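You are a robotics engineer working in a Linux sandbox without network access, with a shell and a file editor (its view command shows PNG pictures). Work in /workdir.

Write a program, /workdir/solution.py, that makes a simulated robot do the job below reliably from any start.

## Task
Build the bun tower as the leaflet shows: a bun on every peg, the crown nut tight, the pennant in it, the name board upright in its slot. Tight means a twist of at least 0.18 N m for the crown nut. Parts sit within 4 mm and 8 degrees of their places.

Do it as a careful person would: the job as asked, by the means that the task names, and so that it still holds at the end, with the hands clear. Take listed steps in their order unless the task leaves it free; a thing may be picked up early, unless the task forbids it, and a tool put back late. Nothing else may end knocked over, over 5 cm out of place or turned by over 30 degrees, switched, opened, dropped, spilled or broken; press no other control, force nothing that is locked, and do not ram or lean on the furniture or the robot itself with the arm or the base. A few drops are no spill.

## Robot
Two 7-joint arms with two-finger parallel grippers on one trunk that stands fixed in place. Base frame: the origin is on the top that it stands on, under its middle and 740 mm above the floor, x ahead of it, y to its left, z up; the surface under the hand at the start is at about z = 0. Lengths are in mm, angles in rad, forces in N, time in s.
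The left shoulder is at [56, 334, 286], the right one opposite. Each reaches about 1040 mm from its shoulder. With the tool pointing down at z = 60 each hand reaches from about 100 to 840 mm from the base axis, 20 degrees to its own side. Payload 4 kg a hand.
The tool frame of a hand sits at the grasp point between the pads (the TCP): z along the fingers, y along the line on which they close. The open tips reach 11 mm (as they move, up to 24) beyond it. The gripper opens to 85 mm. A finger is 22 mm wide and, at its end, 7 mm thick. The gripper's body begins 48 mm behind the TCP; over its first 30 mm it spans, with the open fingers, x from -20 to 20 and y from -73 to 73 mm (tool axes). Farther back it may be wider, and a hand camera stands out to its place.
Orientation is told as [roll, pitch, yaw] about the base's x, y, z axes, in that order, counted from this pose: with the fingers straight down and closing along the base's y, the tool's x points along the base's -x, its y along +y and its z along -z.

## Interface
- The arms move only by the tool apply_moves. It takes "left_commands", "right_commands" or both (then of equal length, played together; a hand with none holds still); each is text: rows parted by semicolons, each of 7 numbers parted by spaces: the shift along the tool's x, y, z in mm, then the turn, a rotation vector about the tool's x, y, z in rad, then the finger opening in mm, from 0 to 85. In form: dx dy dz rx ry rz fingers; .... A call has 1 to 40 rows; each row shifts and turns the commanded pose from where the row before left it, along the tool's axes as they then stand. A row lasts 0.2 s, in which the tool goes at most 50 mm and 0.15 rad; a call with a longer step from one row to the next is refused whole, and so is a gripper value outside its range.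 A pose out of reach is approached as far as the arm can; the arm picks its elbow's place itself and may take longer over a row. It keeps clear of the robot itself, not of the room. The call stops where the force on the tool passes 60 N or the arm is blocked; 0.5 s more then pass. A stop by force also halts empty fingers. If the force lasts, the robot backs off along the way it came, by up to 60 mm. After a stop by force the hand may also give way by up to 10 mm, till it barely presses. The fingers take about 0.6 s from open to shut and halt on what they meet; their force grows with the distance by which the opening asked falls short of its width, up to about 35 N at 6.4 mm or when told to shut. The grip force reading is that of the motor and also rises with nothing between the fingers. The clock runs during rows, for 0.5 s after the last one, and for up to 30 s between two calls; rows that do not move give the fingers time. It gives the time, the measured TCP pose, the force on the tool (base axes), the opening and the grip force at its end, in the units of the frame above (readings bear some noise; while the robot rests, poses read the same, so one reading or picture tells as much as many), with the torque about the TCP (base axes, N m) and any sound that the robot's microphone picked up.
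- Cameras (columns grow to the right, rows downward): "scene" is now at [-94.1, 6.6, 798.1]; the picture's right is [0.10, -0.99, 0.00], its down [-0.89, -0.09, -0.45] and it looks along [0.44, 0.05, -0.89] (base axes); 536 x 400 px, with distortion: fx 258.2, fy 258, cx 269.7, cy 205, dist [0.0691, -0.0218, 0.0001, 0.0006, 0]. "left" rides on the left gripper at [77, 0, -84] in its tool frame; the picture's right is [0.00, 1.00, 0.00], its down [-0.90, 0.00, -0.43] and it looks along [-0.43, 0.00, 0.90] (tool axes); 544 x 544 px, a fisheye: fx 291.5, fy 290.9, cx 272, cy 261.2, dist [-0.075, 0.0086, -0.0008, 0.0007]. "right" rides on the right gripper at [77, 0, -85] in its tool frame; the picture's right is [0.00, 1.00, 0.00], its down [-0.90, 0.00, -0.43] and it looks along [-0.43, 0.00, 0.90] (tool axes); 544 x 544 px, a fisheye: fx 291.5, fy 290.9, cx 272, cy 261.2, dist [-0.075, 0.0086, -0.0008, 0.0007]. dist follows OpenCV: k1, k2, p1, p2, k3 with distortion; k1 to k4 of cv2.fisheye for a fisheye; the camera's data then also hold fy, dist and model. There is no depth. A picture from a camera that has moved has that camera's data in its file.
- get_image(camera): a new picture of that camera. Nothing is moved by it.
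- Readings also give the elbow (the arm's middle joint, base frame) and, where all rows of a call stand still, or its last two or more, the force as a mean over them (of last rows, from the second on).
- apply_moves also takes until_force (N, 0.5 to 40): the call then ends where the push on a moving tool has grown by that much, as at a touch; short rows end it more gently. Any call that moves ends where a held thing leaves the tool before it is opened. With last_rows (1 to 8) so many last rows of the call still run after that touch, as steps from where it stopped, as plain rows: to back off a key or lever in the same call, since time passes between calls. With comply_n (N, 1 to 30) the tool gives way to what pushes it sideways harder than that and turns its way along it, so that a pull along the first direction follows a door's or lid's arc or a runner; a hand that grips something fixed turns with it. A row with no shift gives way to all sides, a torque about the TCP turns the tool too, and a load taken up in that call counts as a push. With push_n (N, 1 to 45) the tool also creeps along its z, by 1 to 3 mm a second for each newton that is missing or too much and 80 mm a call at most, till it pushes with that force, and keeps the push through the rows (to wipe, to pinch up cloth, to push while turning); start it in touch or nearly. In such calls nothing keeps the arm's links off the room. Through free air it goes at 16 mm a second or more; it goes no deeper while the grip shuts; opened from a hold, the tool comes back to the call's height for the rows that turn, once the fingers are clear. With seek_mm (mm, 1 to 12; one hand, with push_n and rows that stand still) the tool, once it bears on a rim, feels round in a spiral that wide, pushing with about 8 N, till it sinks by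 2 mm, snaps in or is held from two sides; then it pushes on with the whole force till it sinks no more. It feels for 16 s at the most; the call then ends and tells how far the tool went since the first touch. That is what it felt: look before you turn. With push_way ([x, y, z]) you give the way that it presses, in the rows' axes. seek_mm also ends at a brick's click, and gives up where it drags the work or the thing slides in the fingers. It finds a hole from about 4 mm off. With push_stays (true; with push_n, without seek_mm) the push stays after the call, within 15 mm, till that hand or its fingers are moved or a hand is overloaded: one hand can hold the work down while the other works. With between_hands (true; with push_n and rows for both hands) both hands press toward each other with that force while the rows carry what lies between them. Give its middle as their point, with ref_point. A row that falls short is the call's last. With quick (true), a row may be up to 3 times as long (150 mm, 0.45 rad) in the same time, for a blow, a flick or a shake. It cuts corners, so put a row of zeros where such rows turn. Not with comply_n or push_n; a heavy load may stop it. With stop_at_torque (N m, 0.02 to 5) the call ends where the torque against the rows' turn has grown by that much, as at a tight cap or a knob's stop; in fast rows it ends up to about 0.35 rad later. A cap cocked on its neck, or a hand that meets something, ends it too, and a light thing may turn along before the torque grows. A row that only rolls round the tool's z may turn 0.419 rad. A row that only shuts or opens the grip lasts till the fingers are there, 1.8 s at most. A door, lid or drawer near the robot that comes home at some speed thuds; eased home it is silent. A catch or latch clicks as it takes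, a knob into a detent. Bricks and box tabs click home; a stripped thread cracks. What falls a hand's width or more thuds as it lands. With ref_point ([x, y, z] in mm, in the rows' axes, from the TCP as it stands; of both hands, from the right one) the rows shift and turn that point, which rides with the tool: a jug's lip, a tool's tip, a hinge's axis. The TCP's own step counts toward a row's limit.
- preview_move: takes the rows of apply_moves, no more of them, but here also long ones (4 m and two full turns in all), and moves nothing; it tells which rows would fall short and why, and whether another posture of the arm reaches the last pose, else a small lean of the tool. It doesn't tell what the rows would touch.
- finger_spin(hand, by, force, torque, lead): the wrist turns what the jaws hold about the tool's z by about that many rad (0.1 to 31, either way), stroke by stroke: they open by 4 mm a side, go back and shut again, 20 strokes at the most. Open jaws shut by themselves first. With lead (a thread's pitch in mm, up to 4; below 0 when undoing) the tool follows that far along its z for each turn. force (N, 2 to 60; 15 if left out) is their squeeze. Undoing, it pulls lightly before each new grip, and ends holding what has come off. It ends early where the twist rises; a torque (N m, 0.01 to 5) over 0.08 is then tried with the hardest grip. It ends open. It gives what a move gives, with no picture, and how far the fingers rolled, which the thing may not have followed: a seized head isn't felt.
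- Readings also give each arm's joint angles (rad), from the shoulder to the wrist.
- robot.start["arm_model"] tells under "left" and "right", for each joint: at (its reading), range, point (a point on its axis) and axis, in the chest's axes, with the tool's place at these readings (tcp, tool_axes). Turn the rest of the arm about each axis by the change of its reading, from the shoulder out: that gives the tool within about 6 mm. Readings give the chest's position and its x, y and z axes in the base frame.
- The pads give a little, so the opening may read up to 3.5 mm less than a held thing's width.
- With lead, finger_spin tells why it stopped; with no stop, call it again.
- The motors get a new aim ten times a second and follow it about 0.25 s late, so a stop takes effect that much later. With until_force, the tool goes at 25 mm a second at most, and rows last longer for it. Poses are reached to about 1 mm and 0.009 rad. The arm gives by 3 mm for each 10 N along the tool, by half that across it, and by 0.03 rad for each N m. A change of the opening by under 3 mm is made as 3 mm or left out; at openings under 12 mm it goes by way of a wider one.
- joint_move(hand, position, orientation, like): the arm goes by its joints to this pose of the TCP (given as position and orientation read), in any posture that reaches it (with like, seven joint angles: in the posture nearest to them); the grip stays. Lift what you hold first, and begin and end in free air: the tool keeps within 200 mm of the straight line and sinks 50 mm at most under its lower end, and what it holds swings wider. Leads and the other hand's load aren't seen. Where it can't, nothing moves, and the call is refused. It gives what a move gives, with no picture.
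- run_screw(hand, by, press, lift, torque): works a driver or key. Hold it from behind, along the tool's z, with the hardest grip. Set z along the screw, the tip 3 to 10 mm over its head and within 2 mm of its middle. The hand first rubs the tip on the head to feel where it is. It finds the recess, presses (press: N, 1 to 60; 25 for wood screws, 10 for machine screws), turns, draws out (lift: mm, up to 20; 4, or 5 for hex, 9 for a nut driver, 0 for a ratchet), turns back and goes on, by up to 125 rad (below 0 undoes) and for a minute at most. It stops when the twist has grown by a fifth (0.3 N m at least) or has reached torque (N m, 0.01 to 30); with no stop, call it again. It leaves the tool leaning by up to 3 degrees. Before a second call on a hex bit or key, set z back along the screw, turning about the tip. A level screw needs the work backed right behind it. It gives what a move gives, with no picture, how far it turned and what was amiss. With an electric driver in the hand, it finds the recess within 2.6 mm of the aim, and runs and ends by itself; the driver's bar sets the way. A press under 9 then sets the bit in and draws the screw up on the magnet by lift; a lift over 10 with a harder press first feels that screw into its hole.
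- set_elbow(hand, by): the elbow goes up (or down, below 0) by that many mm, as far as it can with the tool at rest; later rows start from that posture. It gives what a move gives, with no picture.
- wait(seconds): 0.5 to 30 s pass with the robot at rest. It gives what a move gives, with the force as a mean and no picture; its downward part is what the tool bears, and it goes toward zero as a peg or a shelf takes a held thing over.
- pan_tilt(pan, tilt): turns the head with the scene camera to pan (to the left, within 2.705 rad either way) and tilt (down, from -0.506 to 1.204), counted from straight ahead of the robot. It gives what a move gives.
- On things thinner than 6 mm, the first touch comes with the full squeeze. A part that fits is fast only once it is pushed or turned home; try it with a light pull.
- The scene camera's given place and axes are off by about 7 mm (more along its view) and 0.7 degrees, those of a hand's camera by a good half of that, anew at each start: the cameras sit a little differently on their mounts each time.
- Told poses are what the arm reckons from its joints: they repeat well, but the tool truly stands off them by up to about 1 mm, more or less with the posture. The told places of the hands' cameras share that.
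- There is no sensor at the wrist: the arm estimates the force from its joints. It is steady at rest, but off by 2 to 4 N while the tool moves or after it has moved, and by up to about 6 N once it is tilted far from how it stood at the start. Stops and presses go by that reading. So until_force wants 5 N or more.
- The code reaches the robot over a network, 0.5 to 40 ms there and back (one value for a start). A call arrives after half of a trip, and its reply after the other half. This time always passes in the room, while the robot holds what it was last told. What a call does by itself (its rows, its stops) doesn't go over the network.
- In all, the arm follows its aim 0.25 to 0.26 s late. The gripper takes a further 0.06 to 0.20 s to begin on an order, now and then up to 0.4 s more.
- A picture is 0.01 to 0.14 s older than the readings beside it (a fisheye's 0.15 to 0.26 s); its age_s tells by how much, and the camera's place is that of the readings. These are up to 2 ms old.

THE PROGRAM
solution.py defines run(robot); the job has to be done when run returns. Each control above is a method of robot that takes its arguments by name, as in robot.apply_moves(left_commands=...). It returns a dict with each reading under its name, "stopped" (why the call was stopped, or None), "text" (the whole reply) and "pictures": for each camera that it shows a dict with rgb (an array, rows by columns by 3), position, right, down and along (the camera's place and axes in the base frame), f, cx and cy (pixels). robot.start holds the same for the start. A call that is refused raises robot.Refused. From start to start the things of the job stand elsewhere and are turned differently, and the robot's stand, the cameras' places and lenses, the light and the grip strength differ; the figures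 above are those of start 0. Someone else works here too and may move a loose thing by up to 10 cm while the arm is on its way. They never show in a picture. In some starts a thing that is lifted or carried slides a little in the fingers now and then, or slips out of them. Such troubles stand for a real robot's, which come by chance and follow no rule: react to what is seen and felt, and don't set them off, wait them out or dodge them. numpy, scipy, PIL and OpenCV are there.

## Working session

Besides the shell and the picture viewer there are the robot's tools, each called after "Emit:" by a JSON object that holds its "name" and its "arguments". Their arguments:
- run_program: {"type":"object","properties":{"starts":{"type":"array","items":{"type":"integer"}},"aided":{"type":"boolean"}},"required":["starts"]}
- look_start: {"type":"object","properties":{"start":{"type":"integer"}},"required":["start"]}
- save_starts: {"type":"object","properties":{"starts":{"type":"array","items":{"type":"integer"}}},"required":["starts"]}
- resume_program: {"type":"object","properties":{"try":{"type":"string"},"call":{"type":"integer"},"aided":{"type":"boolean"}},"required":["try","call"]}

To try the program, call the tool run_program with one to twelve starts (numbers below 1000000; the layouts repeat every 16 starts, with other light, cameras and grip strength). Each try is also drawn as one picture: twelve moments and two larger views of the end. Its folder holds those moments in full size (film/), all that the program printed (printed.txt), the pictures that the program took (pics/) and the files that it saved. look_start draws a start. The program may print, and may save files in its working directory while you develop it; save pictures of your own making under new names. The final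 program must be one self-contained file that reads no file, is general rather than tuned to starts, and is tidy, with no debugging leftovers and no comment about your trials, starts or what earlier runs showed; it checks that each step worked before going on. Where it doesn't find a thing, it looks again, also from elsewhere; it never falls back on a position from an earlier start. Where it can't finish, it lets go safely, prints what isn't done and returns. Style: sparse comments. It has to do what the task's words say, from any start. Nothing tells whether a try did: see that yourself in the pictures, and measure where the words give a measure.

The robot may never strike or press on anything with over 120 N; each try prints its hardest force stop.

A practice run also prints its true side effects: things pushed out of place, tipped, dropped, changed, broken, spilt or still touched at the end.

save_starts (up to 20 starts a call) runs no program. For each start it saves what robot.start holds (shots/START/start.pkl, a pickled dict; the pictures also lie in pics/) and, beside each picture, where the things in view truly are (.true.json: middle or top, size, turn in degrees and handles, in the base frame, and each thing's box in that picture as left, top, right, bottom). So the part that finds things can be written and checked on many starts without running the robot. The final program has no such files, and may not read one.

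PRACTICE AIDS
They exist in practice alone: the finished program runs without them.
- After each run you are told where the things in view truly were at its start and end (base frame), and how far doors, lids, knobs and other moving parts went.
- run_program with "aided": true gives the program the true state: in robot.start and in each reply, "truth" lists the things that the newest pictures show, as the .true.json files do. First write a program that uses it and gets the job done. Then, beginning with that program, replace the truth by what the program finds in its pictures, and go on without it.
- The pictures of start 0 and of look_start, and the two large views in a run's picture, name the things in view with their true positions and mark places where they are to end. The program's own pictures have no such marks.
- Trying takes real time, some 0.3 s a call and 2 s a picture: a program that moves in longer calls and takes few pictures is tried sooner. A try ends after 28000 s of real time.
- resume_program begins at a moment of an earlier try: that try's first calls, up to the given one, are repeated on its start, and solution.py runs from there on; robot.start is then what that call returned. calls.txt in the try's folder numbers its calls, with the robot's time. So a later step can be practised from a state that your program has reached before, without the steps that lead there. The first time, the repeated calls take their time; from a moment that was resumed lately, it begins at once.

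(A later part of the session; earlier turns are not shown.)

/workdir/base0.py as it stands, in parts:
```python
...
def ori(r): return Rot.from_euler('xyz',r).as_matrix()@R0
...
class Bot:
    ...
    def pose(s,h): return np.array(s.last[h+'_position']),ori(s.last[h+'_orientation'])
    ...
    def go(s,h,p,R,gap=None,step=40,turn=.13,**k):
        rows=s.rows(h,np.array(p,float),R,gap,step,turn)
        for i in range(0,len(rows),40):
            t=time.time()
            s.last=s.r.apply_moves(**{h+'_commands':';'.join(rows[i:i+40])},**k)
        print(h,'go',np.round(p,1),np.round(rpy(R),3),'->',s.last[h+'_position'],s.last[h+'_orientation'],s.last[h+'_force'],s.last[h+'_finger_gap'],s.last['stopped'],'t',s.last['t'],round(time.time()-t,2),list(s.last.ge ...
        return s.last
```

Emit:
{"name": "run_program", "arguments": {"starts": [0], "aided": true}}

```text
start 0: the program ran to its end; ended at 12 s after 17 calls; force stops 0; side effects: none; picture: runs/003_start0/film.png
truly, at the start (base frame, mm): bun tower base middle [384.0, -12.0, 92.0], turned -85.0 degrees; wide tower tier middle [315.0, -244.0, 26.0], turned -62.0 degrees; small tower tier middle [580.0, -403.0, 26.0], turned 44.0 degrees; model bun middle [341.0, 328.0, 16.0], turned -162.0 degrees; model bun middle [217.0, 109.0, 16.0], turned -27.0 degrees; model bun middle [265.0, 371.0, 16.0], turned -176.0 degrees; model bun middle [337.0, 140.0, 16.0], turned 77.0 degrees; model bun middle [195.0, 417.0, 16.0], turned 80.0 degrees; model bun middle [455.0, 193.0, 16.0], turned -79.0 degrees; model bun middle [339.0, 252.0, 16.0], turned -21.0 degrees; model bun middle [219.0, 287.0, 16.0], turned -28.0 degrees; model bun middle [216.0, -65.0, 16.0], turned 177.0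 degrees; model bun middle [433.0, 272.0, 16.0], turned -22.0 degrees; model bun middle [570.0, 419.0, 16.0], turned 172.0 degrees; model bun middle [536.0, 237.0, 16.0], turned -3.0 degrees; pennant middle [494.0, -254.0, 43.0], turned 4.0 degrees
truly, at the end (base frame, mm): bun tower base middle [384.0, -12.0, 92.0], turned -85.0 degrees; wide tower tier middle [315.0, -244.0, 26.0], turned -62.0 degrees; small tower tier middle [580.0, -403.0, 26.0], turned 44.0 degrees; model bun middle [341.0, 328.0, 16.0], turned -162.0 degrees; model bun middle [217.0, 109.0, 16.0], turned -27.0 degrees; model bun middle [265.0, 371.0, 16.0], turned -176.0 degrees; model bun middle [337.0, 140.0, 16.0], turned 77.0 degrees; model bun middle [195.0, 417.0, 16.0], turned 80.0 degrees; model bun middle [455.0, 193.0, 16.0], turned -79.0 degrees; model bun middle [339.0, 252.0, 16.0], turned -21.0 degrees; model bun middle [219.0, 287.0, 16.0], turned -28.0 degrees; model bun middle [216.0, -65.0, 16.0], turned 177.0 degrees; model bun middle [433.0, 272.0, 16.0], turned -22.0 degrees; model bun middle [570.0, 419.0, 16.0], turned 172.0 degrees; model bun middle [536.0, 237.0, 16.0], turned -3.0 degrees; pennant middle [494.0, -254.0, 43.0], turned 4.0 degrees
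.1, -244.6, 160.6] [0.002, 0.0, -0.005] [1.4, -1.8, -0.4] 85.1 None t 10.2 1.67 []
right go [ 500 -220  130] [0. 0. 0.] -> [501.4, -218.2, 129.2] [0.001, 0.002, 0.005] [2.1, -1.7, 1.5] 85.1 None t 11.7 1.26 []
{'stopped': None, 'text': 'every row is in reach', 'every row is in reach': '', 'truth': [{'name': 'bun tower base', 'centre': [384.0, -12.0, 92.0], 'size': [184.0, 205.0, 184.0], 'yaw': -85.0, 'tilt': 0, 'foot_top_z': [0.0, 184.0]}, {'name': 'wide tower tier', 'centre': [315.0, -244.0, 26.0], 'size': [152.0, 152.0, 52.0], 'yaw': -62.0, 'tilt': 0, 'foot_top_z': [0.0, 52.0]}, {'name': 'small tower tier', 'centre': [580.0, -403.0, 26.0], 'size': [128.0, 128.0, 52.0], 'yaw': 44.0, 'tilt': 0, 'foot_top_z': [0.0, 52.0]}, {'name': 'model bun', 'centre': [341.0, 328.0, 16.0], 'size': [46.0, 44.0, 31.0], 'yaw': -162.0, 'tilt': 0, 'foot_top_z': [0.0, 31.0]}, {'name': 'model bun', 'centre': [217.0, 109.0, 16.0], 'size': [46.0, 44.0, 31.0], 'yaw': -27.0, 'tilt': 0, 'foot_top_z': [0.0, 31.0]}, {'name': 'model bun', 'centre': [265.0, 371.0, 16.0], 'size': [46.0, 44.0, 31.0], 'yaw': -176.0, 'tilt': 0, 'foot_top_z': [0.0, 31.0]}, {'name': 'model bun', 'centre': [337.0, 140.0, 16.0], 'size': [46.0, 44.0, 31.0], 'yaw': 77.0, 'tilt': 0, 'foot_top_z': [0.0, 31.0]}, {'name': 'model bun', 'centre': [195.0, 417.0, 16.0], 'size': [46.0, 44.0, 31.0], 'yaw': 80.0, 'tilt': 0, 'foot_top_z': [0.0, 31.0]}, {'name': 'model bun', 'centre': [455.0, 193.0, 16.0], 'size': [46.0, 44.0, 31.0], 'yaw': -79.0, 'tilt': 0, 'foot_top_z': [0.0, 31.0]}, {'name': 'model bun', 'centre': [339.0, 252.0, 16.0], 'size': [46.0, 44.0, 31.0], 'yaw': -21.0, 'tilt': 0, 'foot_top_z': [0.0, 31.0]}, {'name': 'model bun', 'centre': [219.0, 287.0, 16.0], 'size': [46.0, 44.0, 31.0], 'yaw': -28.0, 'tilt': 0, 'foot_top_z': [0.0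, 31.0]}, {'name': 'model bun', 'centre': [216.0, -65.0, 16.0], 'size': [46.0, 44.0, 31.0], 'yaw': 177.0, 'tilt': 0, 'foot_top_z': [0.0, 31.0]}, {'name': 'model bun', 'centre': [433.0, 272.0, 16.0], 'size': [46.0, 44.0, 31.0], 'yaw': -22.0, 'tilt': 0, 'foot_top_z': [0.0, 31.0]}, {'name': 'model bun', 'centre': [570.0, 419.0, 16.0], 'size': [46.0, 44.0, 31.0], 'yaw': 172.0, 'tilt': 0, 'foot_top_z': [0.0, 31.0]}, {'name': 'model bun', 'centre': [536.0, 237.0, 16.0], 'size': [46.0, 44.0, 31.0], 'yaw': -3.0, 'tilt': 0, 'foot_top_z': [0.0, 31.0]}, {'name': 'pennant', 'centre': [494.0, -254.0, 43.0], 'size': [52.0, 13.0, 71.0], 'yaw': 4.0, 'tilt': 1, 'foot_top_z': [7.0, 79.0]}], 'pictures': {}}
```

```bash
cd /workdir; ls -R runs/003_start0 | head -70; cut -c1-700 runs/003_start0/printed.txt; cat runs/003_start0/calls.txt | cut -c1-200
```

```text
runs/003_start0:
calls.txt
film
film.png
pics
printed.txt
solution.py

runs/003_start0/film:
00_0s.png
01_0s.png
02_5s.png
03_5s.png
04_5s.png
05_5s.png
06_10s.png
07_10s.png
08_10s.png
09_10s.png
10_12s.png
11_12s.png

runs/003_start0/pics:
000_left.json
000_left.png
000_right.json
000_right.png
000_scene.json
000_scene.png
002_right.json
002_right.png
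004_right.json
004_right.png
006_right.json
006_right.png
009_right.json
009_right.png
011_right.json
011_right.png
013_right.json
013_right.png
016_right.json
016_right.png
018_right.json
018_right.png
[{'name': 'bun tower base', 'centre': [384.0, -12.0, 92.0], 'size': [184.0, 205.0, 184.0], 'yaw': -85.0, 'tilt': 0, 'foot_top_z': [0.0, 184.0]}, {'name': 'wide tower tier', 'centre': [315.0, -244.0, 26.0], 'size': [152.0, 152.0, 52.0], 'yaw': -62.0, 'tilt': 0, 'foot_top_z': [0.0, 52.0]}, {'name': 'small tower tier', 'centre': [580.0, -403.0, 26.0], 'size': [128.0, 128.0, 52.0], 'yaw': 44.0, 'tilt': 0, 'foot_top_z': [0.0, 52.0]}, {'name': 'model bun', 'centre': [341.0, 328.0, 16.0], 'size': [46.0, 44.0, 31.0], 'yaw': -162.0, 'tilt': 0, 'foot_top_z': [0.0, 31.0]}, {'name': 'model bun', 'centre': [217.0, 109.0, 16.0], 'size': [46.0, 44.0, 31.0], 'yaw': -27.0, 'tilt': 0, 'foot_top_z': [0.0, 31.0
right go [ 420 -130  330] [ 0.  -0.5  0. ] -> [420.1, -130.9, 329.7] [-0.002, -0.499, 0.002] [0.7, -0.3, 0.3] 85.1 None t 1.4 1.14 []
t: 1.4
left_position: [456.9, 294.6, 332.6]
left_orientation: [0.0, -0.002, 0.002]
left_force: [0.1, 0.0, 0.2]
left_moment: [0.0, 0.01, 0.0]
left_finger_gap: 85.1
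left_finger_force: 0.0
left_joint angles: [-0.733, 0.464, -1.262, 1.508, 0.443, 1.489, 2.606]
left_elbow: [190.2, 459.9, 665.1]
right_position: [420.1, -130.9, 329.7]
right_orientation: [-0.002, -0.499, 0.002]
right_force: [0.7, -0.3, 0.3]
right_moment: [-0.02, 0.09, -0.15]
right_finger_gap: 85.1
right_finger_force: 0.1
right_joint angles: [0.581, -0.007, -0.168, 1.918, 0.428, 0.899, 2.182]
right_elbow: [59.2, -337.0, 707.0]
right joints allow a turn about the tool's z of: [5.236, -0.873]
chest position: [0.0, 0.1, 285.7]
chest axes: [[1.0, 0.0, 0.0], [0.0, 1.0, 0.0], [0.0, 0.0, 1.0]]
head pan, tilt: [0.101, 1.108]
dict_keys(['stopped', 'text', 't', 'left_position', 'left_orientation', 'left_force', 'left_moment', 'left_finger_gap', 'left_finger_force', 'left_joint angles', 'left_elbow', 'right_position', 'right_orientation', 'right_force', 'right_moment', 'right_finger_gap', 'right_finger_force', 'right_joint angles', 'right_elbow', "right joints allow a turn about the tool's z of", 'chest position', 'chest axes', 'head pan, tilt', 'truth', 'pictures'])
taken dict_keys(['stopped', 'text', 'taken', 'truth', 'pictures'])
right go [ 520 -130  260] [ 0.  -0.6  0. ] -> [519.3, -129.8, 259.7] [0.004, -0.597, -0.002] [1.0, -0.7, 0.7] 85.1 None t 2.8 1.35 []
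right go [560 -30 240] [ 0.  -0.6  0. ] -> [561.5, -29.5, 240.8] [-0.002, -0.601, -0.004] [-0.6, -0.9, 0.1] 85.1 None t 3.9 1.1 []
right go [ 560 -130  240] [ 0.  -0.6  0. ] -> [559.2, -130.9, 239.7] [0.003, -0.602, -0.004] [0.1, -1.4, 1.2] 85.1 None t 5.1 0.99 []
right go [ 560 -230  240] [ 0.  -0.6  0. ] -> [560.3, -229.4, 240.3] [0.002, -0.602, 0.003] [0.8, -1.1, -0.7] 85.1 None t 6.2 1.22 []
right go [400 -12 240] [0. 0. 0.] -> [400.3, -11.8, 238.9] [-0.005, 0.001, 0.003] [1.1, -1.0, 0.1] 85.1 None t 8.1 1.69 []
right go [ 340 -244  160] [0. 0. 0.] -> [339.1, -244.6, 160.6] [0.002, 0.0, -0.005] [1.4, -1.8, -0.4] 85.1 None t 10.2 1.67 []
right go [ 500 -220  130] [0. 0. 0.] -> [501.4, -218.2, 129.2] [0.001, 0.002, 0.005] [2.1, -1.7, 1.5] 85.1 None t 11.7 1.26 []
{'stopped': None, 'text': 'every row is in reach', 'every row is in reach': '', 'truth': [{'name': 'bun tower base', 'centre': [384.0, -12.0, 92.0], 'size': [184.0, 205.0, 184.0], 'yaw': -85.0, 'tilt': 0, 'foot_top_z': [0.0, 184.0]}, {'name': 'wide tower tier', 'centre': [315.0, -244.0, 26.0], 'size': [152.0, 152.0, 52.0], 'yaw': -62.0, 'tilt': 0, 'foot_top_z': [0.0, 52.0]}, {'name': 'small tower tier', 'centre': [580.0, -403.0, 26.0], 'size': [128.0, 128.0, 52.0], 'yaw': 44.0, 'tilt': 0, 'foot_top_z': [0.0, 52.0]}, {'name': 'model bun', 'centre': [341.0, 328.0, 16.0], 'size': [46.0, 44.0, 31.0], 'yaw': -162.0, 'tilt': 0, 'foot_top_z': [0.0, 31.0]}, {'name': 'model bun', 'centre': [217.0, 10
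1 1.4 s apply_moves
2 1.4 s get_image
3 2.8 s apply_moves
4 2.8 s get_image
5 3.9 s apply_moves
6 3.9 s get_image
7 5.1 s apply_moves
8 5.1 s get_image
9 6.2 s apply_moves
10 6.2 s get_image
11 8.1 s apply_moves
12 8.1 s get_image
13 10.2 s apply_moves
14 10.2 s get_image
15 11.7 s apply_moves
16 11.7 s get_image
17 11.7 s preview_move
```

View /workdir/runs/003_start0/film.png

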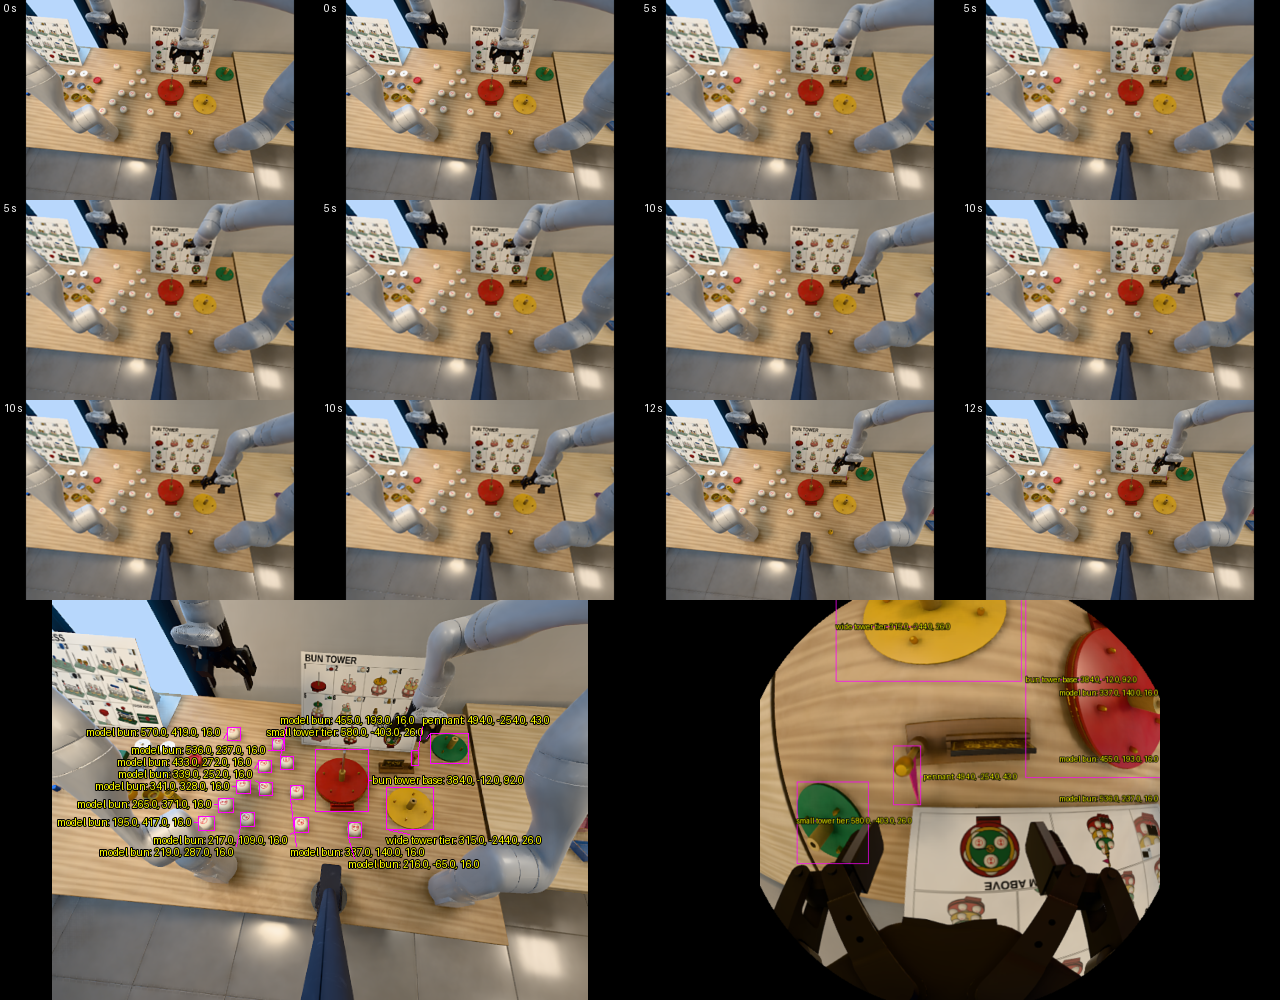

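```bash
cd /workdir; cat > mont.py <<'E'
import sys,cv2,numpy as np
# mont.py out scale cols rot files...
out,sc,cols,rot=sys.argv[1],float(sys.argv[2]),int(sys.argv[3]),int(sys.argv[4])
ims=[]
for f in sys.argv[5:]:
    crop=None
    if '@' in f: f,c=f.split('@'); crop=[int(v) for v in c.split(',')]
    im=cv2.imread(f)
    if crop: im=im[crop[1]:crop[3],crop[0]:crop[2]]
    if rot: im=im[::-1,::-1]
    im=cv2.resize(im,None,fx=sc,fy=sc,interpolation=cv2.INTER_CUBIC if sc>1 else cv2.INTER_AREA)
    cv2.putText(im,f.split('/')[-1][:-4],(3,14),0,.5,(255,255,0),1)
    ims.append(im)
H=max(i.shape[0] for i in ims);W=max(i.shape[1] for i in ims)
ims=[cv2.copyMakeBorder(i,0,H-i.shape[0],0,W-i.shape[1],0) for i in ims]
while len(ims)%cols: ims.append(np.zeros_like(ims[0]))
cv2.imwrite(out,np.vstack([np.hstack(ims[i:i+cols]) for i in range(0,len(ims),cols)]))
E
P=runs/003_start0/pics; python3 mont.py v/a.png 1.5 2 1 $P/002_right.png $P/004_right.png $P/006_right.png $P/009_right.png;  python3 mont.py v/b.png 1.5 2 1 $P/011_right.png $P/013_right.png $P/016_right.png $P/018_right.png
```

```text
(no output)
```

View /workdir/v/a.png

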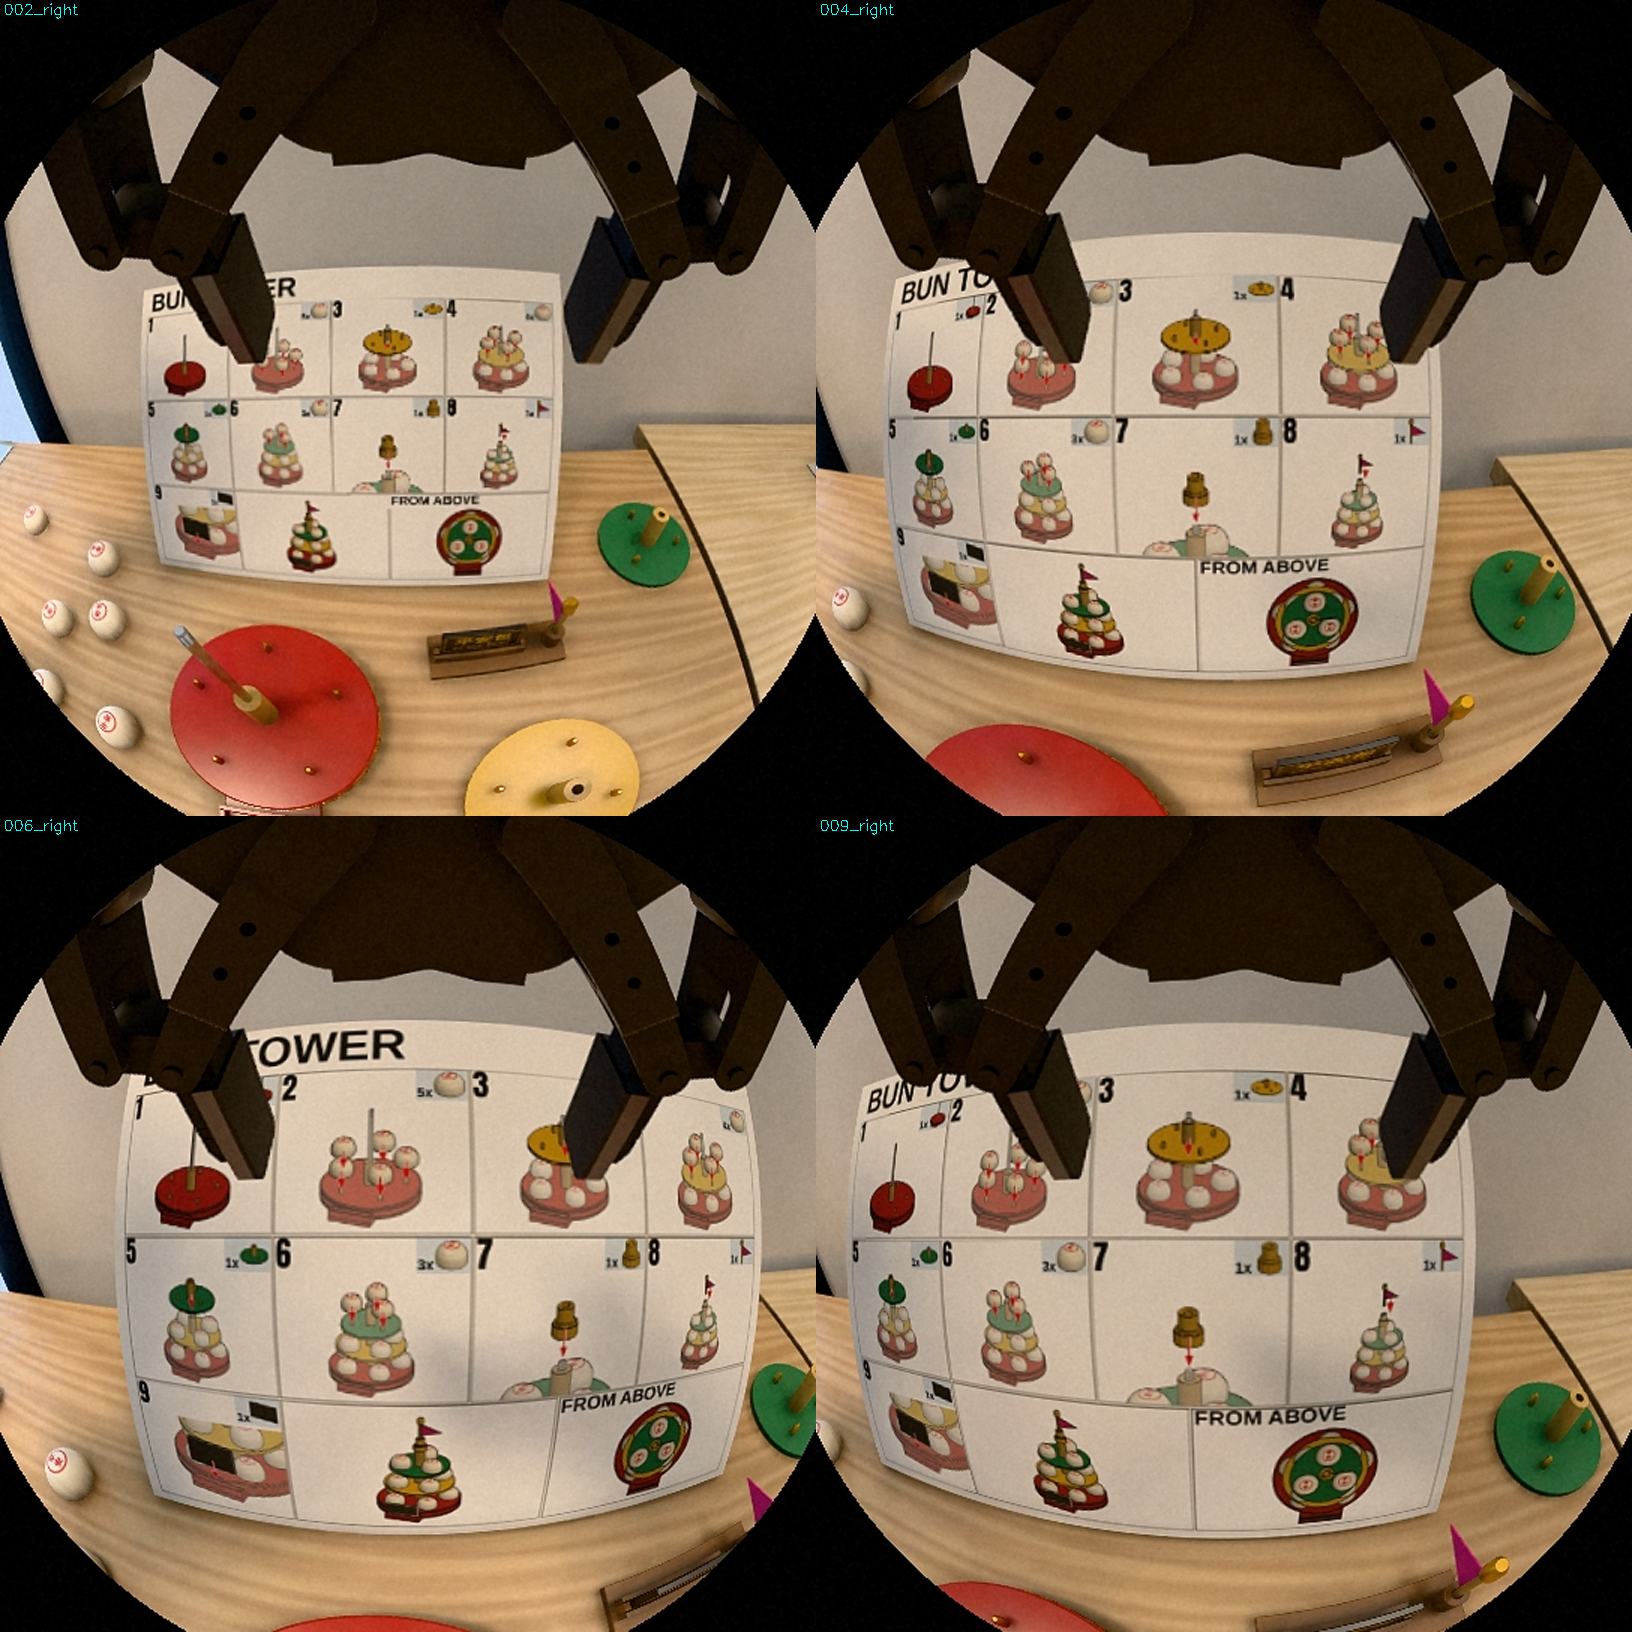

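View /workdir/v/b.png

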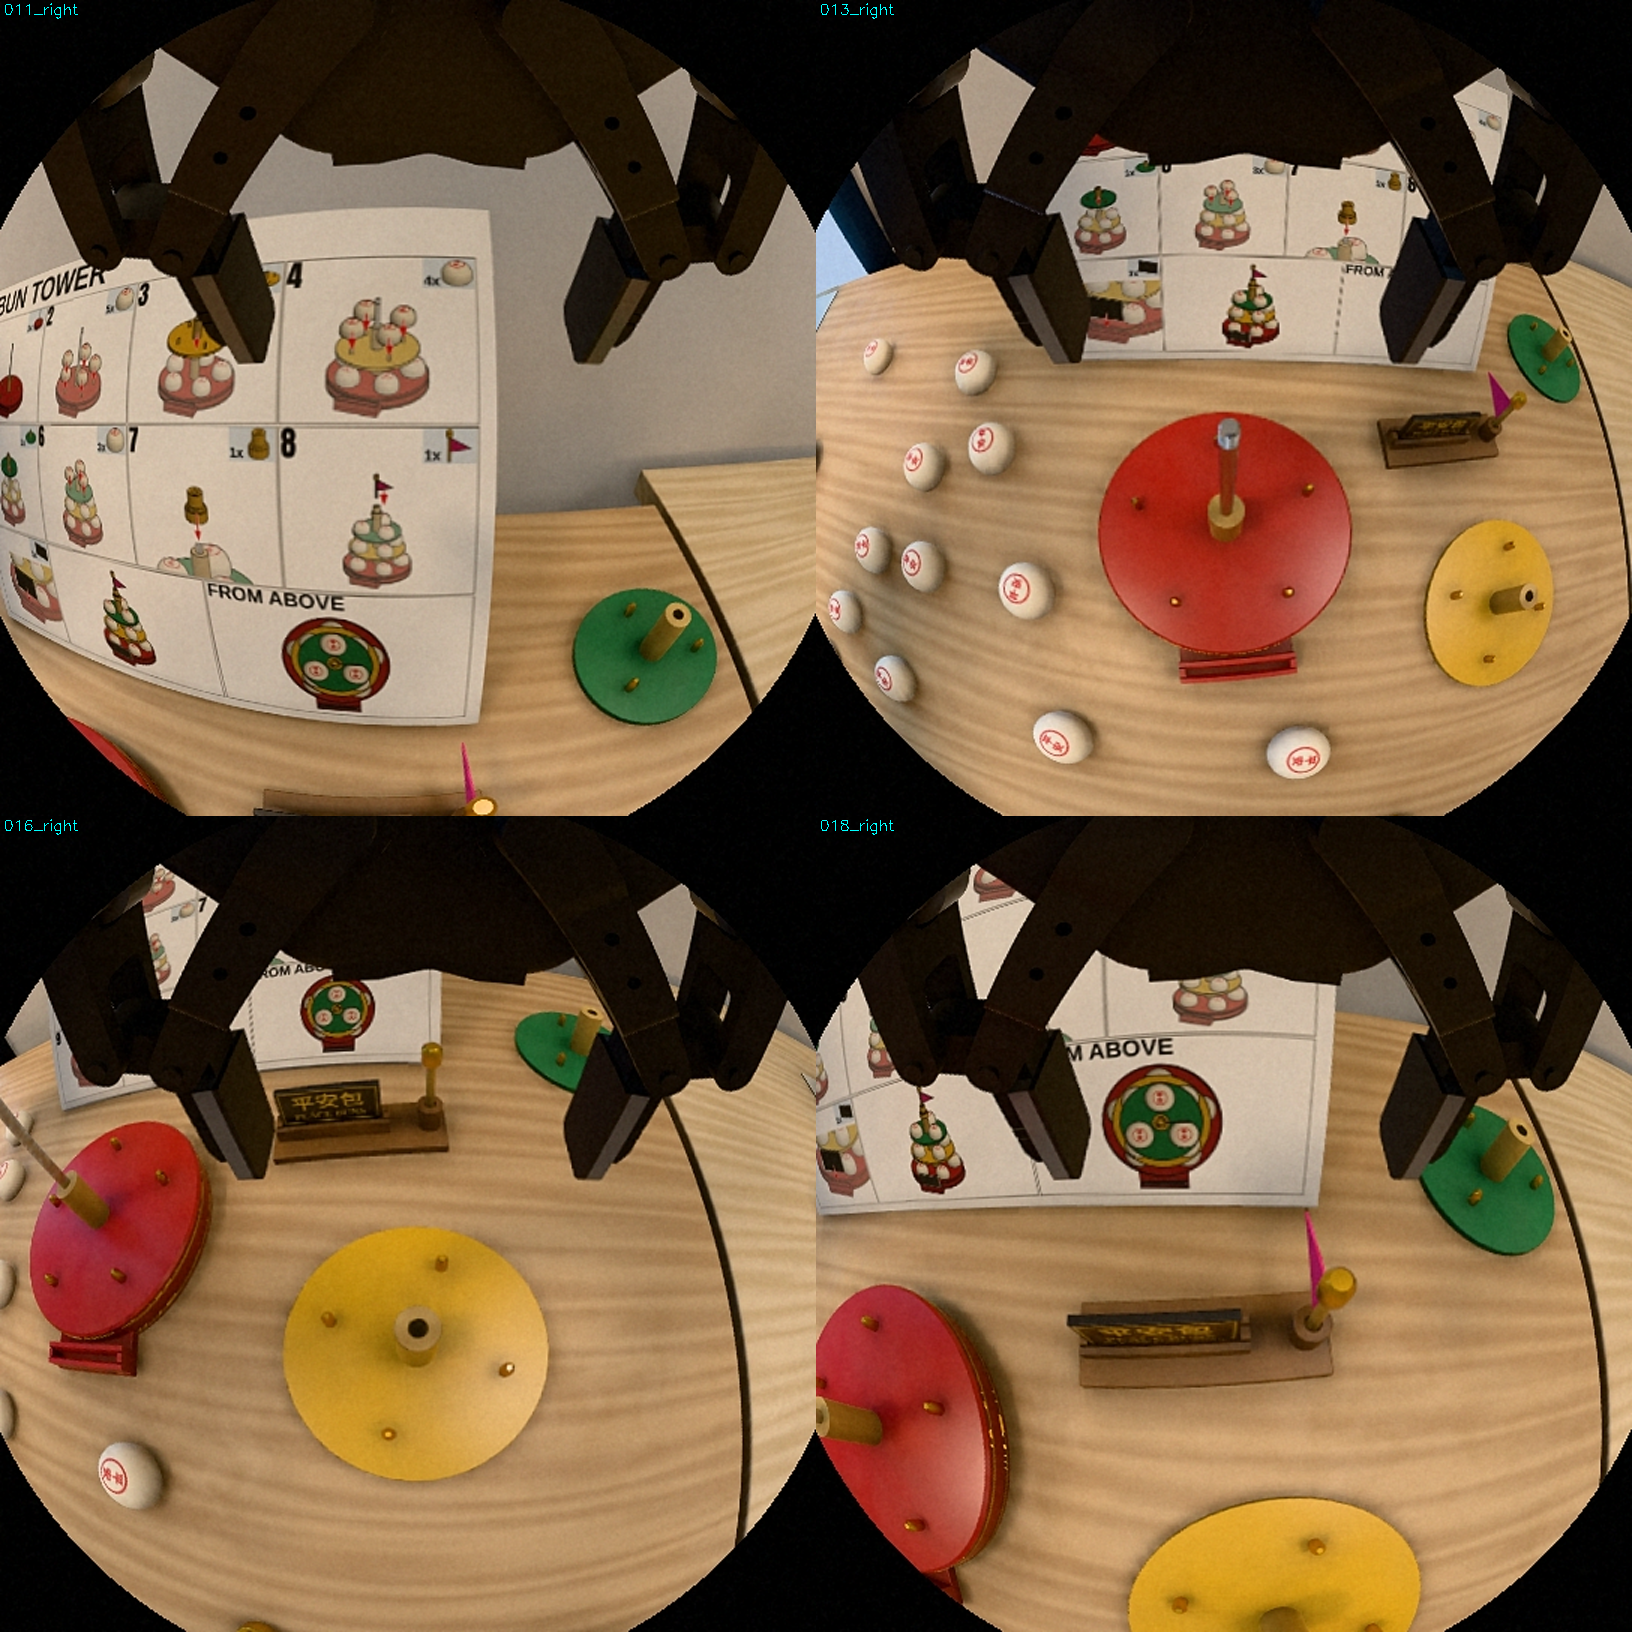

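```bash
cd /workdir; cat > cam.py <<'E'
import numpy as np, cv2, json, pickle
from scipy.spatial.transform import Rotation as Rot
class Cam:
    def __init__(s,d,rgb=None):
        s.p=np.array(d['position'],float)
        s.R=Rot.from_matrix(np.array([d['right'],d['down'],d['along']],float).T).as_matrix()
        s.f=np.array([d['f'],d['fy']]); s.c=np.array([d['cx'],d['cy']]); s.k=np.array(d['dist'],float); s.fish=d['model']=='fisheye'
        s.rgb=d.get('rgb',rgb)
    def proj(s,P):
        q=(np.asarray(P,float)-s.p)@s.R
        if s.fish:
            r=np.hypot(q[...,0],q[...,1])+1e-12; t=np.arctan2(r,q[...,2]); t2=t*t
            d=t*(1+t2*(s.k[0]+t2*(s.k[1]+t2*(s.k[2]+t2*s.k[3]))))
            return q[...,:2]*(d/r)[...,None]*s.f+s.c
        x=q[...,:2]/q[...,2:]; r2=(x*x).sum(-1)
        return x*(1+r2*(s.k[0]+r2*s.k[1]))[...,None]*s.f+s.c
    def ray(s,uv):
        x=(np.asarray(uv,float)-s.c)/s.f; d=np.hypot(x[...,0],x[...,1])+1e-12; t=d.copy()
        for _ in range(12):
            t2=t*t
            t=d/(1+t2*(s.k[0]+t2*(s.k[1]+(t2*(s.k[2]+t2*s.k[3]) if s.fish else 0))))
        if not s.fish: t=np.arctan(t)
        return np.concatenate([x*(np.sin(t)/d)[...,None],np.cos(t)[...,None]],-1)@s.R.T
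    def hit(s,uv,z):
        r=s.ray(uv); return s.p+r*((z-s.p[2])/r[...,2])[...,None]
    def plane(s,o,ex,ey,w,h,res):
        u,v=np.meshgrid((np.arange(int(w/res))+.5)*res-w/2,(np.arange(int(h/res))+.5)*res-h/2)
        P=np.array(o,float)+u[...,None]*np.array(ex,float)+v[...,None]*np.array(ey,float)
        m=s.proj(P).astype(np.float32)
        return cv2.remap(s.rgb,m[...,0],m[...,1],cv2.INTER_CUBIC)
def load(f):
    f=f[:-4] if f.endswith('.png') else f
    return Cam(json.load(open(f+'.json')),cv2.imread(f+'.png')[...,::-1].copy())
def tri(cams,uvs):
    A=np.zeros((3,3));b=np.zeros(3)
    for c,uv in zip(cams,uvs):
        r=c.ray(uv);M=np.eye(3)-np.outer(r,r);A+=M;b+=M@c.p
    return np.linalg.solve(A,b)
E
python3 -c "
from cam import *
P='runs/003_start0/pics/'
def uv(x,y): return np.array([543.5-x/1.5,543.5-y/1.5])
c=[load(P+n+'_right') for n in ['002','004','006','009','011','013','016','018']]
print('leaf BR',tri([c[0],c[1],c[4]],[uv(548,584),uv(1415-816,662),uv(478,722)]))
print('leaf TR',tri([c[0],c[4]],[uv(560,273),uv(490,210)]))
print('leaf BL',tri([c[0],c[2]],[uv(160,577),uv(135,1503-816)]))
print('rod',tri([c[0],c[5]],[uv(181,632),uv(1229-816,428)]))
print('peg',tri([c[0],c[5]],[uv(311,768),uv(1289-816,591)]))
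d=pickle.load(open('shots/0/start.pkl','rb')); r=Cam(d['pictures']['right']); print('nut',r.hit([204,18],12))
"

```

```text
leaf BR [ 539.63883099 -275.74749789    0.54553112]
leaf TR [ 702.55084886 -279.25344178  263.31133301]
leaf BL [535.89715201 158.98659461  -9.50921244]
rod [391.06175778 -16.42349119 176.74826575]
peg [341.56216826 -61.01449534  23.7493144 ]
nut [ 103.97856835 -154.79320027   12.        ]
```

```bash
cd /workdir; cat base0.py > solution.py; cat >> solution.py <<'E'
def run(robot):
    b=Bot(robot)
    h='right'
    def view(target,dist,yaw,elev,off=0.0):
        # camera at dist from target; elev = angle of sight from vertical; off = how far off the optical axis toward the top of the picture
        R=ori([0,-(elev-0.444+off),yaw])
        d=np.array([np.cos(yaw)*np.sin(elev),np.sin(yaw)*np.sin(elev),-np.cos(elev)])
        cam=np.array(target)-d*dist
        p=cam-R@np.array([77,0,-84])
        cur,Rc=b.pose(h)
        zz=max(cur[2],p[2],250)
        if cur[2]<zz-5: b.go(h,[cur[0],cur[1],zz],Rc)
        b.go(h,[p[0],p[1],zz],R)
        if p[2]<zz-5: b.go(h,p,R)
        robot.get_image(camera=h)
    view([590,-170,80],150,0,1.0,0.15)
    view([590,-30,80],150,0,1.0,0.15)
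    view([385,-12,60],300,0,0.9,0.3)
    view([385,-12,60],300,0.8,0.9,0.3)
    view([385,-12,60],290,1.5,0.8,0.3)
    view([290,-20,20],130,0,0.6,0.3)
    view([290,-20,20],170,0,0.0,0.3)
    view([290,-20,20],150,1.2,0.9,0.3)
    view([390,-12,170],140,0.3,1.1,0.2)
    view([390,-12,170],150,0.8,0.1,0.3)
    view([315,-244,20],170,0.5,1.0,0.3)
    view([315,-244,20],190,1.3,0.2,0.3)
    view([480,-220,30],170,0,0.9,0.3)
    view([480,-220,30],190,0.1,0.0,0.3)
    view([480,-240,30],190,1.4,0.8,0.3)
    view([580,-403,20],180,-0.6,0.9,0.3)
    view([580,-403,20],190,0,0.1,0.3)
    b.go(h,[330,-150,260],ori([0,0,0]))
    b.go(h,[300,-100,260],ori([0,0,-2.0]))
    view([104,-155,12],150,-2.6,0.8,0.2)
    view([104,-155,12],150,-2.6,0.1,0.2)
E
```

```text
(no output)
```

Emit:
{"name": "run_program", "arguments": {"starts": [0]}}

```text
start 0: the program ran to its end; ended at 104 s after 72 calls; force stops 0; side effects: none; picture: runs/004_start0/film.png
truly, at the start (base frame, mm): bun tower base middle [384.0, -12.0, 92.0], turned -85.0 degrees; wide tower tier middle [315.0, -244.0, 26.0], turned -62.0 degrees; small tower tier middle [580.0, -403.0, 26.0], turned 44.0 degrees; model bun middle [341.0, 328.0, 16.0], turned -162.0 degrees; model bun middle [217.0, 109.0, 16.0], turned -27.0 degrees; model bun middle [265.0, 371.0, 16.0], turned -176.0 degrees; model bun middle [337.0, 140.0, 16.0], turned 77.0 degrees; model bun middle [195.0, 417.0, 16.0], turned 80.0 degrees; model bun middle [455.0, 193.0, 16.0], turned -79.0 degrees; model bun middle [339.0, 252.0, 16.0], turned -21.0 degrees; model bun middle [219.0, 287.0, 16.0], turned -28.0 degrees; model bun middle [216.0, -65.0, 16.0], turned 177.0 degrees; model bun middle [433.0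, 272.0, 16.0], turned -22.0 degrees; model bun middle [570.0, 419.0, 16.0], turned 172.0 degrees; model bun middle [536.0, 237.0, 16.0], turned -3.0 degrees; pennant middle [494.0, -254.0, 43.0], turned 4.0 degrees
truly, at the end (base frame, mm): bun tower base middle [384.0, -12.0, 92.0], turned -85.0 degrees; wide tower tier middle [315.0, -244.0, 26.0], turned -62.0 degrees; small tower tier middle [580.0, -403.0, 26.0], turned 44.0 degrees; model bun middle [341.0, 328.0, 16.0], turned -162.0 degrees; model bun middle [217.0, 109.0, 16.0], turned -27.0 degrees; model bun middle [265.0, 371.0, 16.0], turned -176.0 degrees; model bun middle [337.0, 140.0, 16.0], turned 77.0 degrees; model bun middle [195.0, 417.0, 16.0], turned 80.0 degrees; model bun middle [455.0, 193.0, 16.0], turned -79.0 degrees; model bun middle [339.0, 252.0, 16.0], turned -21.0 degrees; model bun middle [219.0, 287.0, 16.0], turned -28.0 degrees; model bun middle [216.0, -65.0, 16.0], turned 177.0 degrees; model bun middle [433.0, 272.0, 16.0], turned -22.0 degrees; model bun middle [570.0, 419.0, 16.0], turned 172.0 degrees; model bun middle [536.0, 237.0, 16.0], turned -3.0 degrees; pennant middle [494.0, -254.0, 43.0], turned 4.0 degrees
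0.754, 0.003] [-0.1, 0.0, 1.3] 85.1 None t 67.9 1.47 []
right go [ 543.8 -213.6  250. ] [0.    0.144 0.1  ] -> [543.6, -212.9, 250.0] [0.007, 0.146, 0.103] [0.2, -0.8, 0.6] 85.1 None t 70.5 2.63 []
right go [ 543.8 -213.6  125.8] [0.    0.144 0.1  ] -> [543.9, -215.9, 125.5] [-0.01, 0.143, 0.098] [-0.9, -1.4, 1.3] 85.1 None t 71.8 1.34 []
right go [ 543.9 -215.9  250. ] [-0.01   0.143  0.098] -> [544.2, -216.1, 250.2] [-0.01, 0.139, 0.098] [2.3, -1.5, 2.4] 85.1 None t 73.1 1.26 []
right go [ 475.9 -263.7  250. ] [-0.    -0.656  1.4  ] -> [481.8, -256.6, 250.1] [0.065, -0.581, 1.218] [2.9, -1.4, 0.7] 85.1 None t 76.3 3.25 []
right go [ 475.9 -263.7  142.8] [-0.    -0.656  1.4  ] -> [480.1, -256.3, 245.7] [0.065, -0.58, 1.218] [2.9, -0.6, 1.0] 85.1 None t 77.0 0.73 []
right go [ 557.4 -387.6  250. ] [ 0.    -0.756 -0.6  ] -> [558.1, -386.6, 250.7] [0.003, -0.759, -0.599] [-2.6, -3.0, 1.3] 85.1 None t 80.5 2.98 []
right go [ 557.4 -387.6  123.6] [ 0.    -0.756 -0.6  ] -> [557.5, -389.2, 124.1] [0.002, -0.758, -0.602] [-1.6, -2.2, 2.3] 85.1 None t 82.5 1.73 []
right go [ 557.5 -389.2  250. ] [ 0.002 -0.758 -0.602] -> [557.5, -387.2, 249.2] [0.002, -0.758, -0.6] [-1.6, -3.3, 1.3] 85.1 None t 84.6 1.78 []
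right go [ 634.3 -403.   250. ] [0.    0.044 0.   ] -> [634.4, -404.3, 249.7] [0.002, 0.047, -0.003] [1.2, -1.7, 1.1] 85.1 None t 86.8 1.95 []
right go [ 634.3 -403.   121.7] [0.    0.044 0.   ] -> [634.3, -403.1, 121.1] [0.0, 0.045, -0.005] [0.5, -0.4, 1.5] 85.1 None t 88.1 1.08 []
right go [ 330 -150  260] [0. 0. 0.] -> [327.4, -151.4, 259.4] [-0.006, -0.002, 0.005] [0.0, -1.0, 0.3] 85.1 None t 91.0 2.95 []
right go [ 300 -100  260] [ 0.  0. -2.] -> [301.2, -99.6, 260.0] [-0.005, 0.002, -1.998] [-0.2, -2.0, 0.2] 85.1 None t 94.7 3.67 []
right go [ 102.2 -156.1  260. ] [ 0.    -0.556 -2.6  ] -> [101.1, -156.9, 259.6] [0.006, -0.552, -2.608] [0.0, -2.4, 0.3] 85.1 None t 96.6 1.95 []
right go [ 102.2 -156.1   85.8] [ 0.    -0.556 -2.6  ] -> [102.6, -155.6, 86.4] [-0.006, -0.557, -2.59] [-1.4, -3.2, 0.0] 85.1 None t 98.9 2.14 []
right go [ 102.6 -155.6  250. ] [-0.006 -0.557 -2.59 ] -> [102.3, -154.8, 250.3] [-0.007, -0.552, -2.59] [0.4, -4.3, -0.3] 85.1 None t 100.4 1.34 []
right go [  61.9 -180.3  250. ] [ 0.     0.144 -2.6  ] -> [61.8, -180.3, 250.2] [-0.002, 0.147, -2.597] [0.8, -0.9, 0.5] 85.1 None t 102.2 1.98 []
right go [  61.9 -180.3   67.1] [ 0.     0.144 -2.6  ] -> [61.1, -180.7, 174.4] [0.002, 0.136, -2.604] [0.1, -0.7, 1.5] 85.1 None t 103.9 1.58 []
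```

```bash
cd /workdir; P=runs/004_start0/pics; F=($(ls $P/*_right.png | tail -n +2)); echo ${#F[@]}; python3 mont.py v/a.png 1 4 1 ${F[@]:0:12};  python3 mont.py v/b.png 1 4 1 ${F[@]:12:8}
```

```text
19
```

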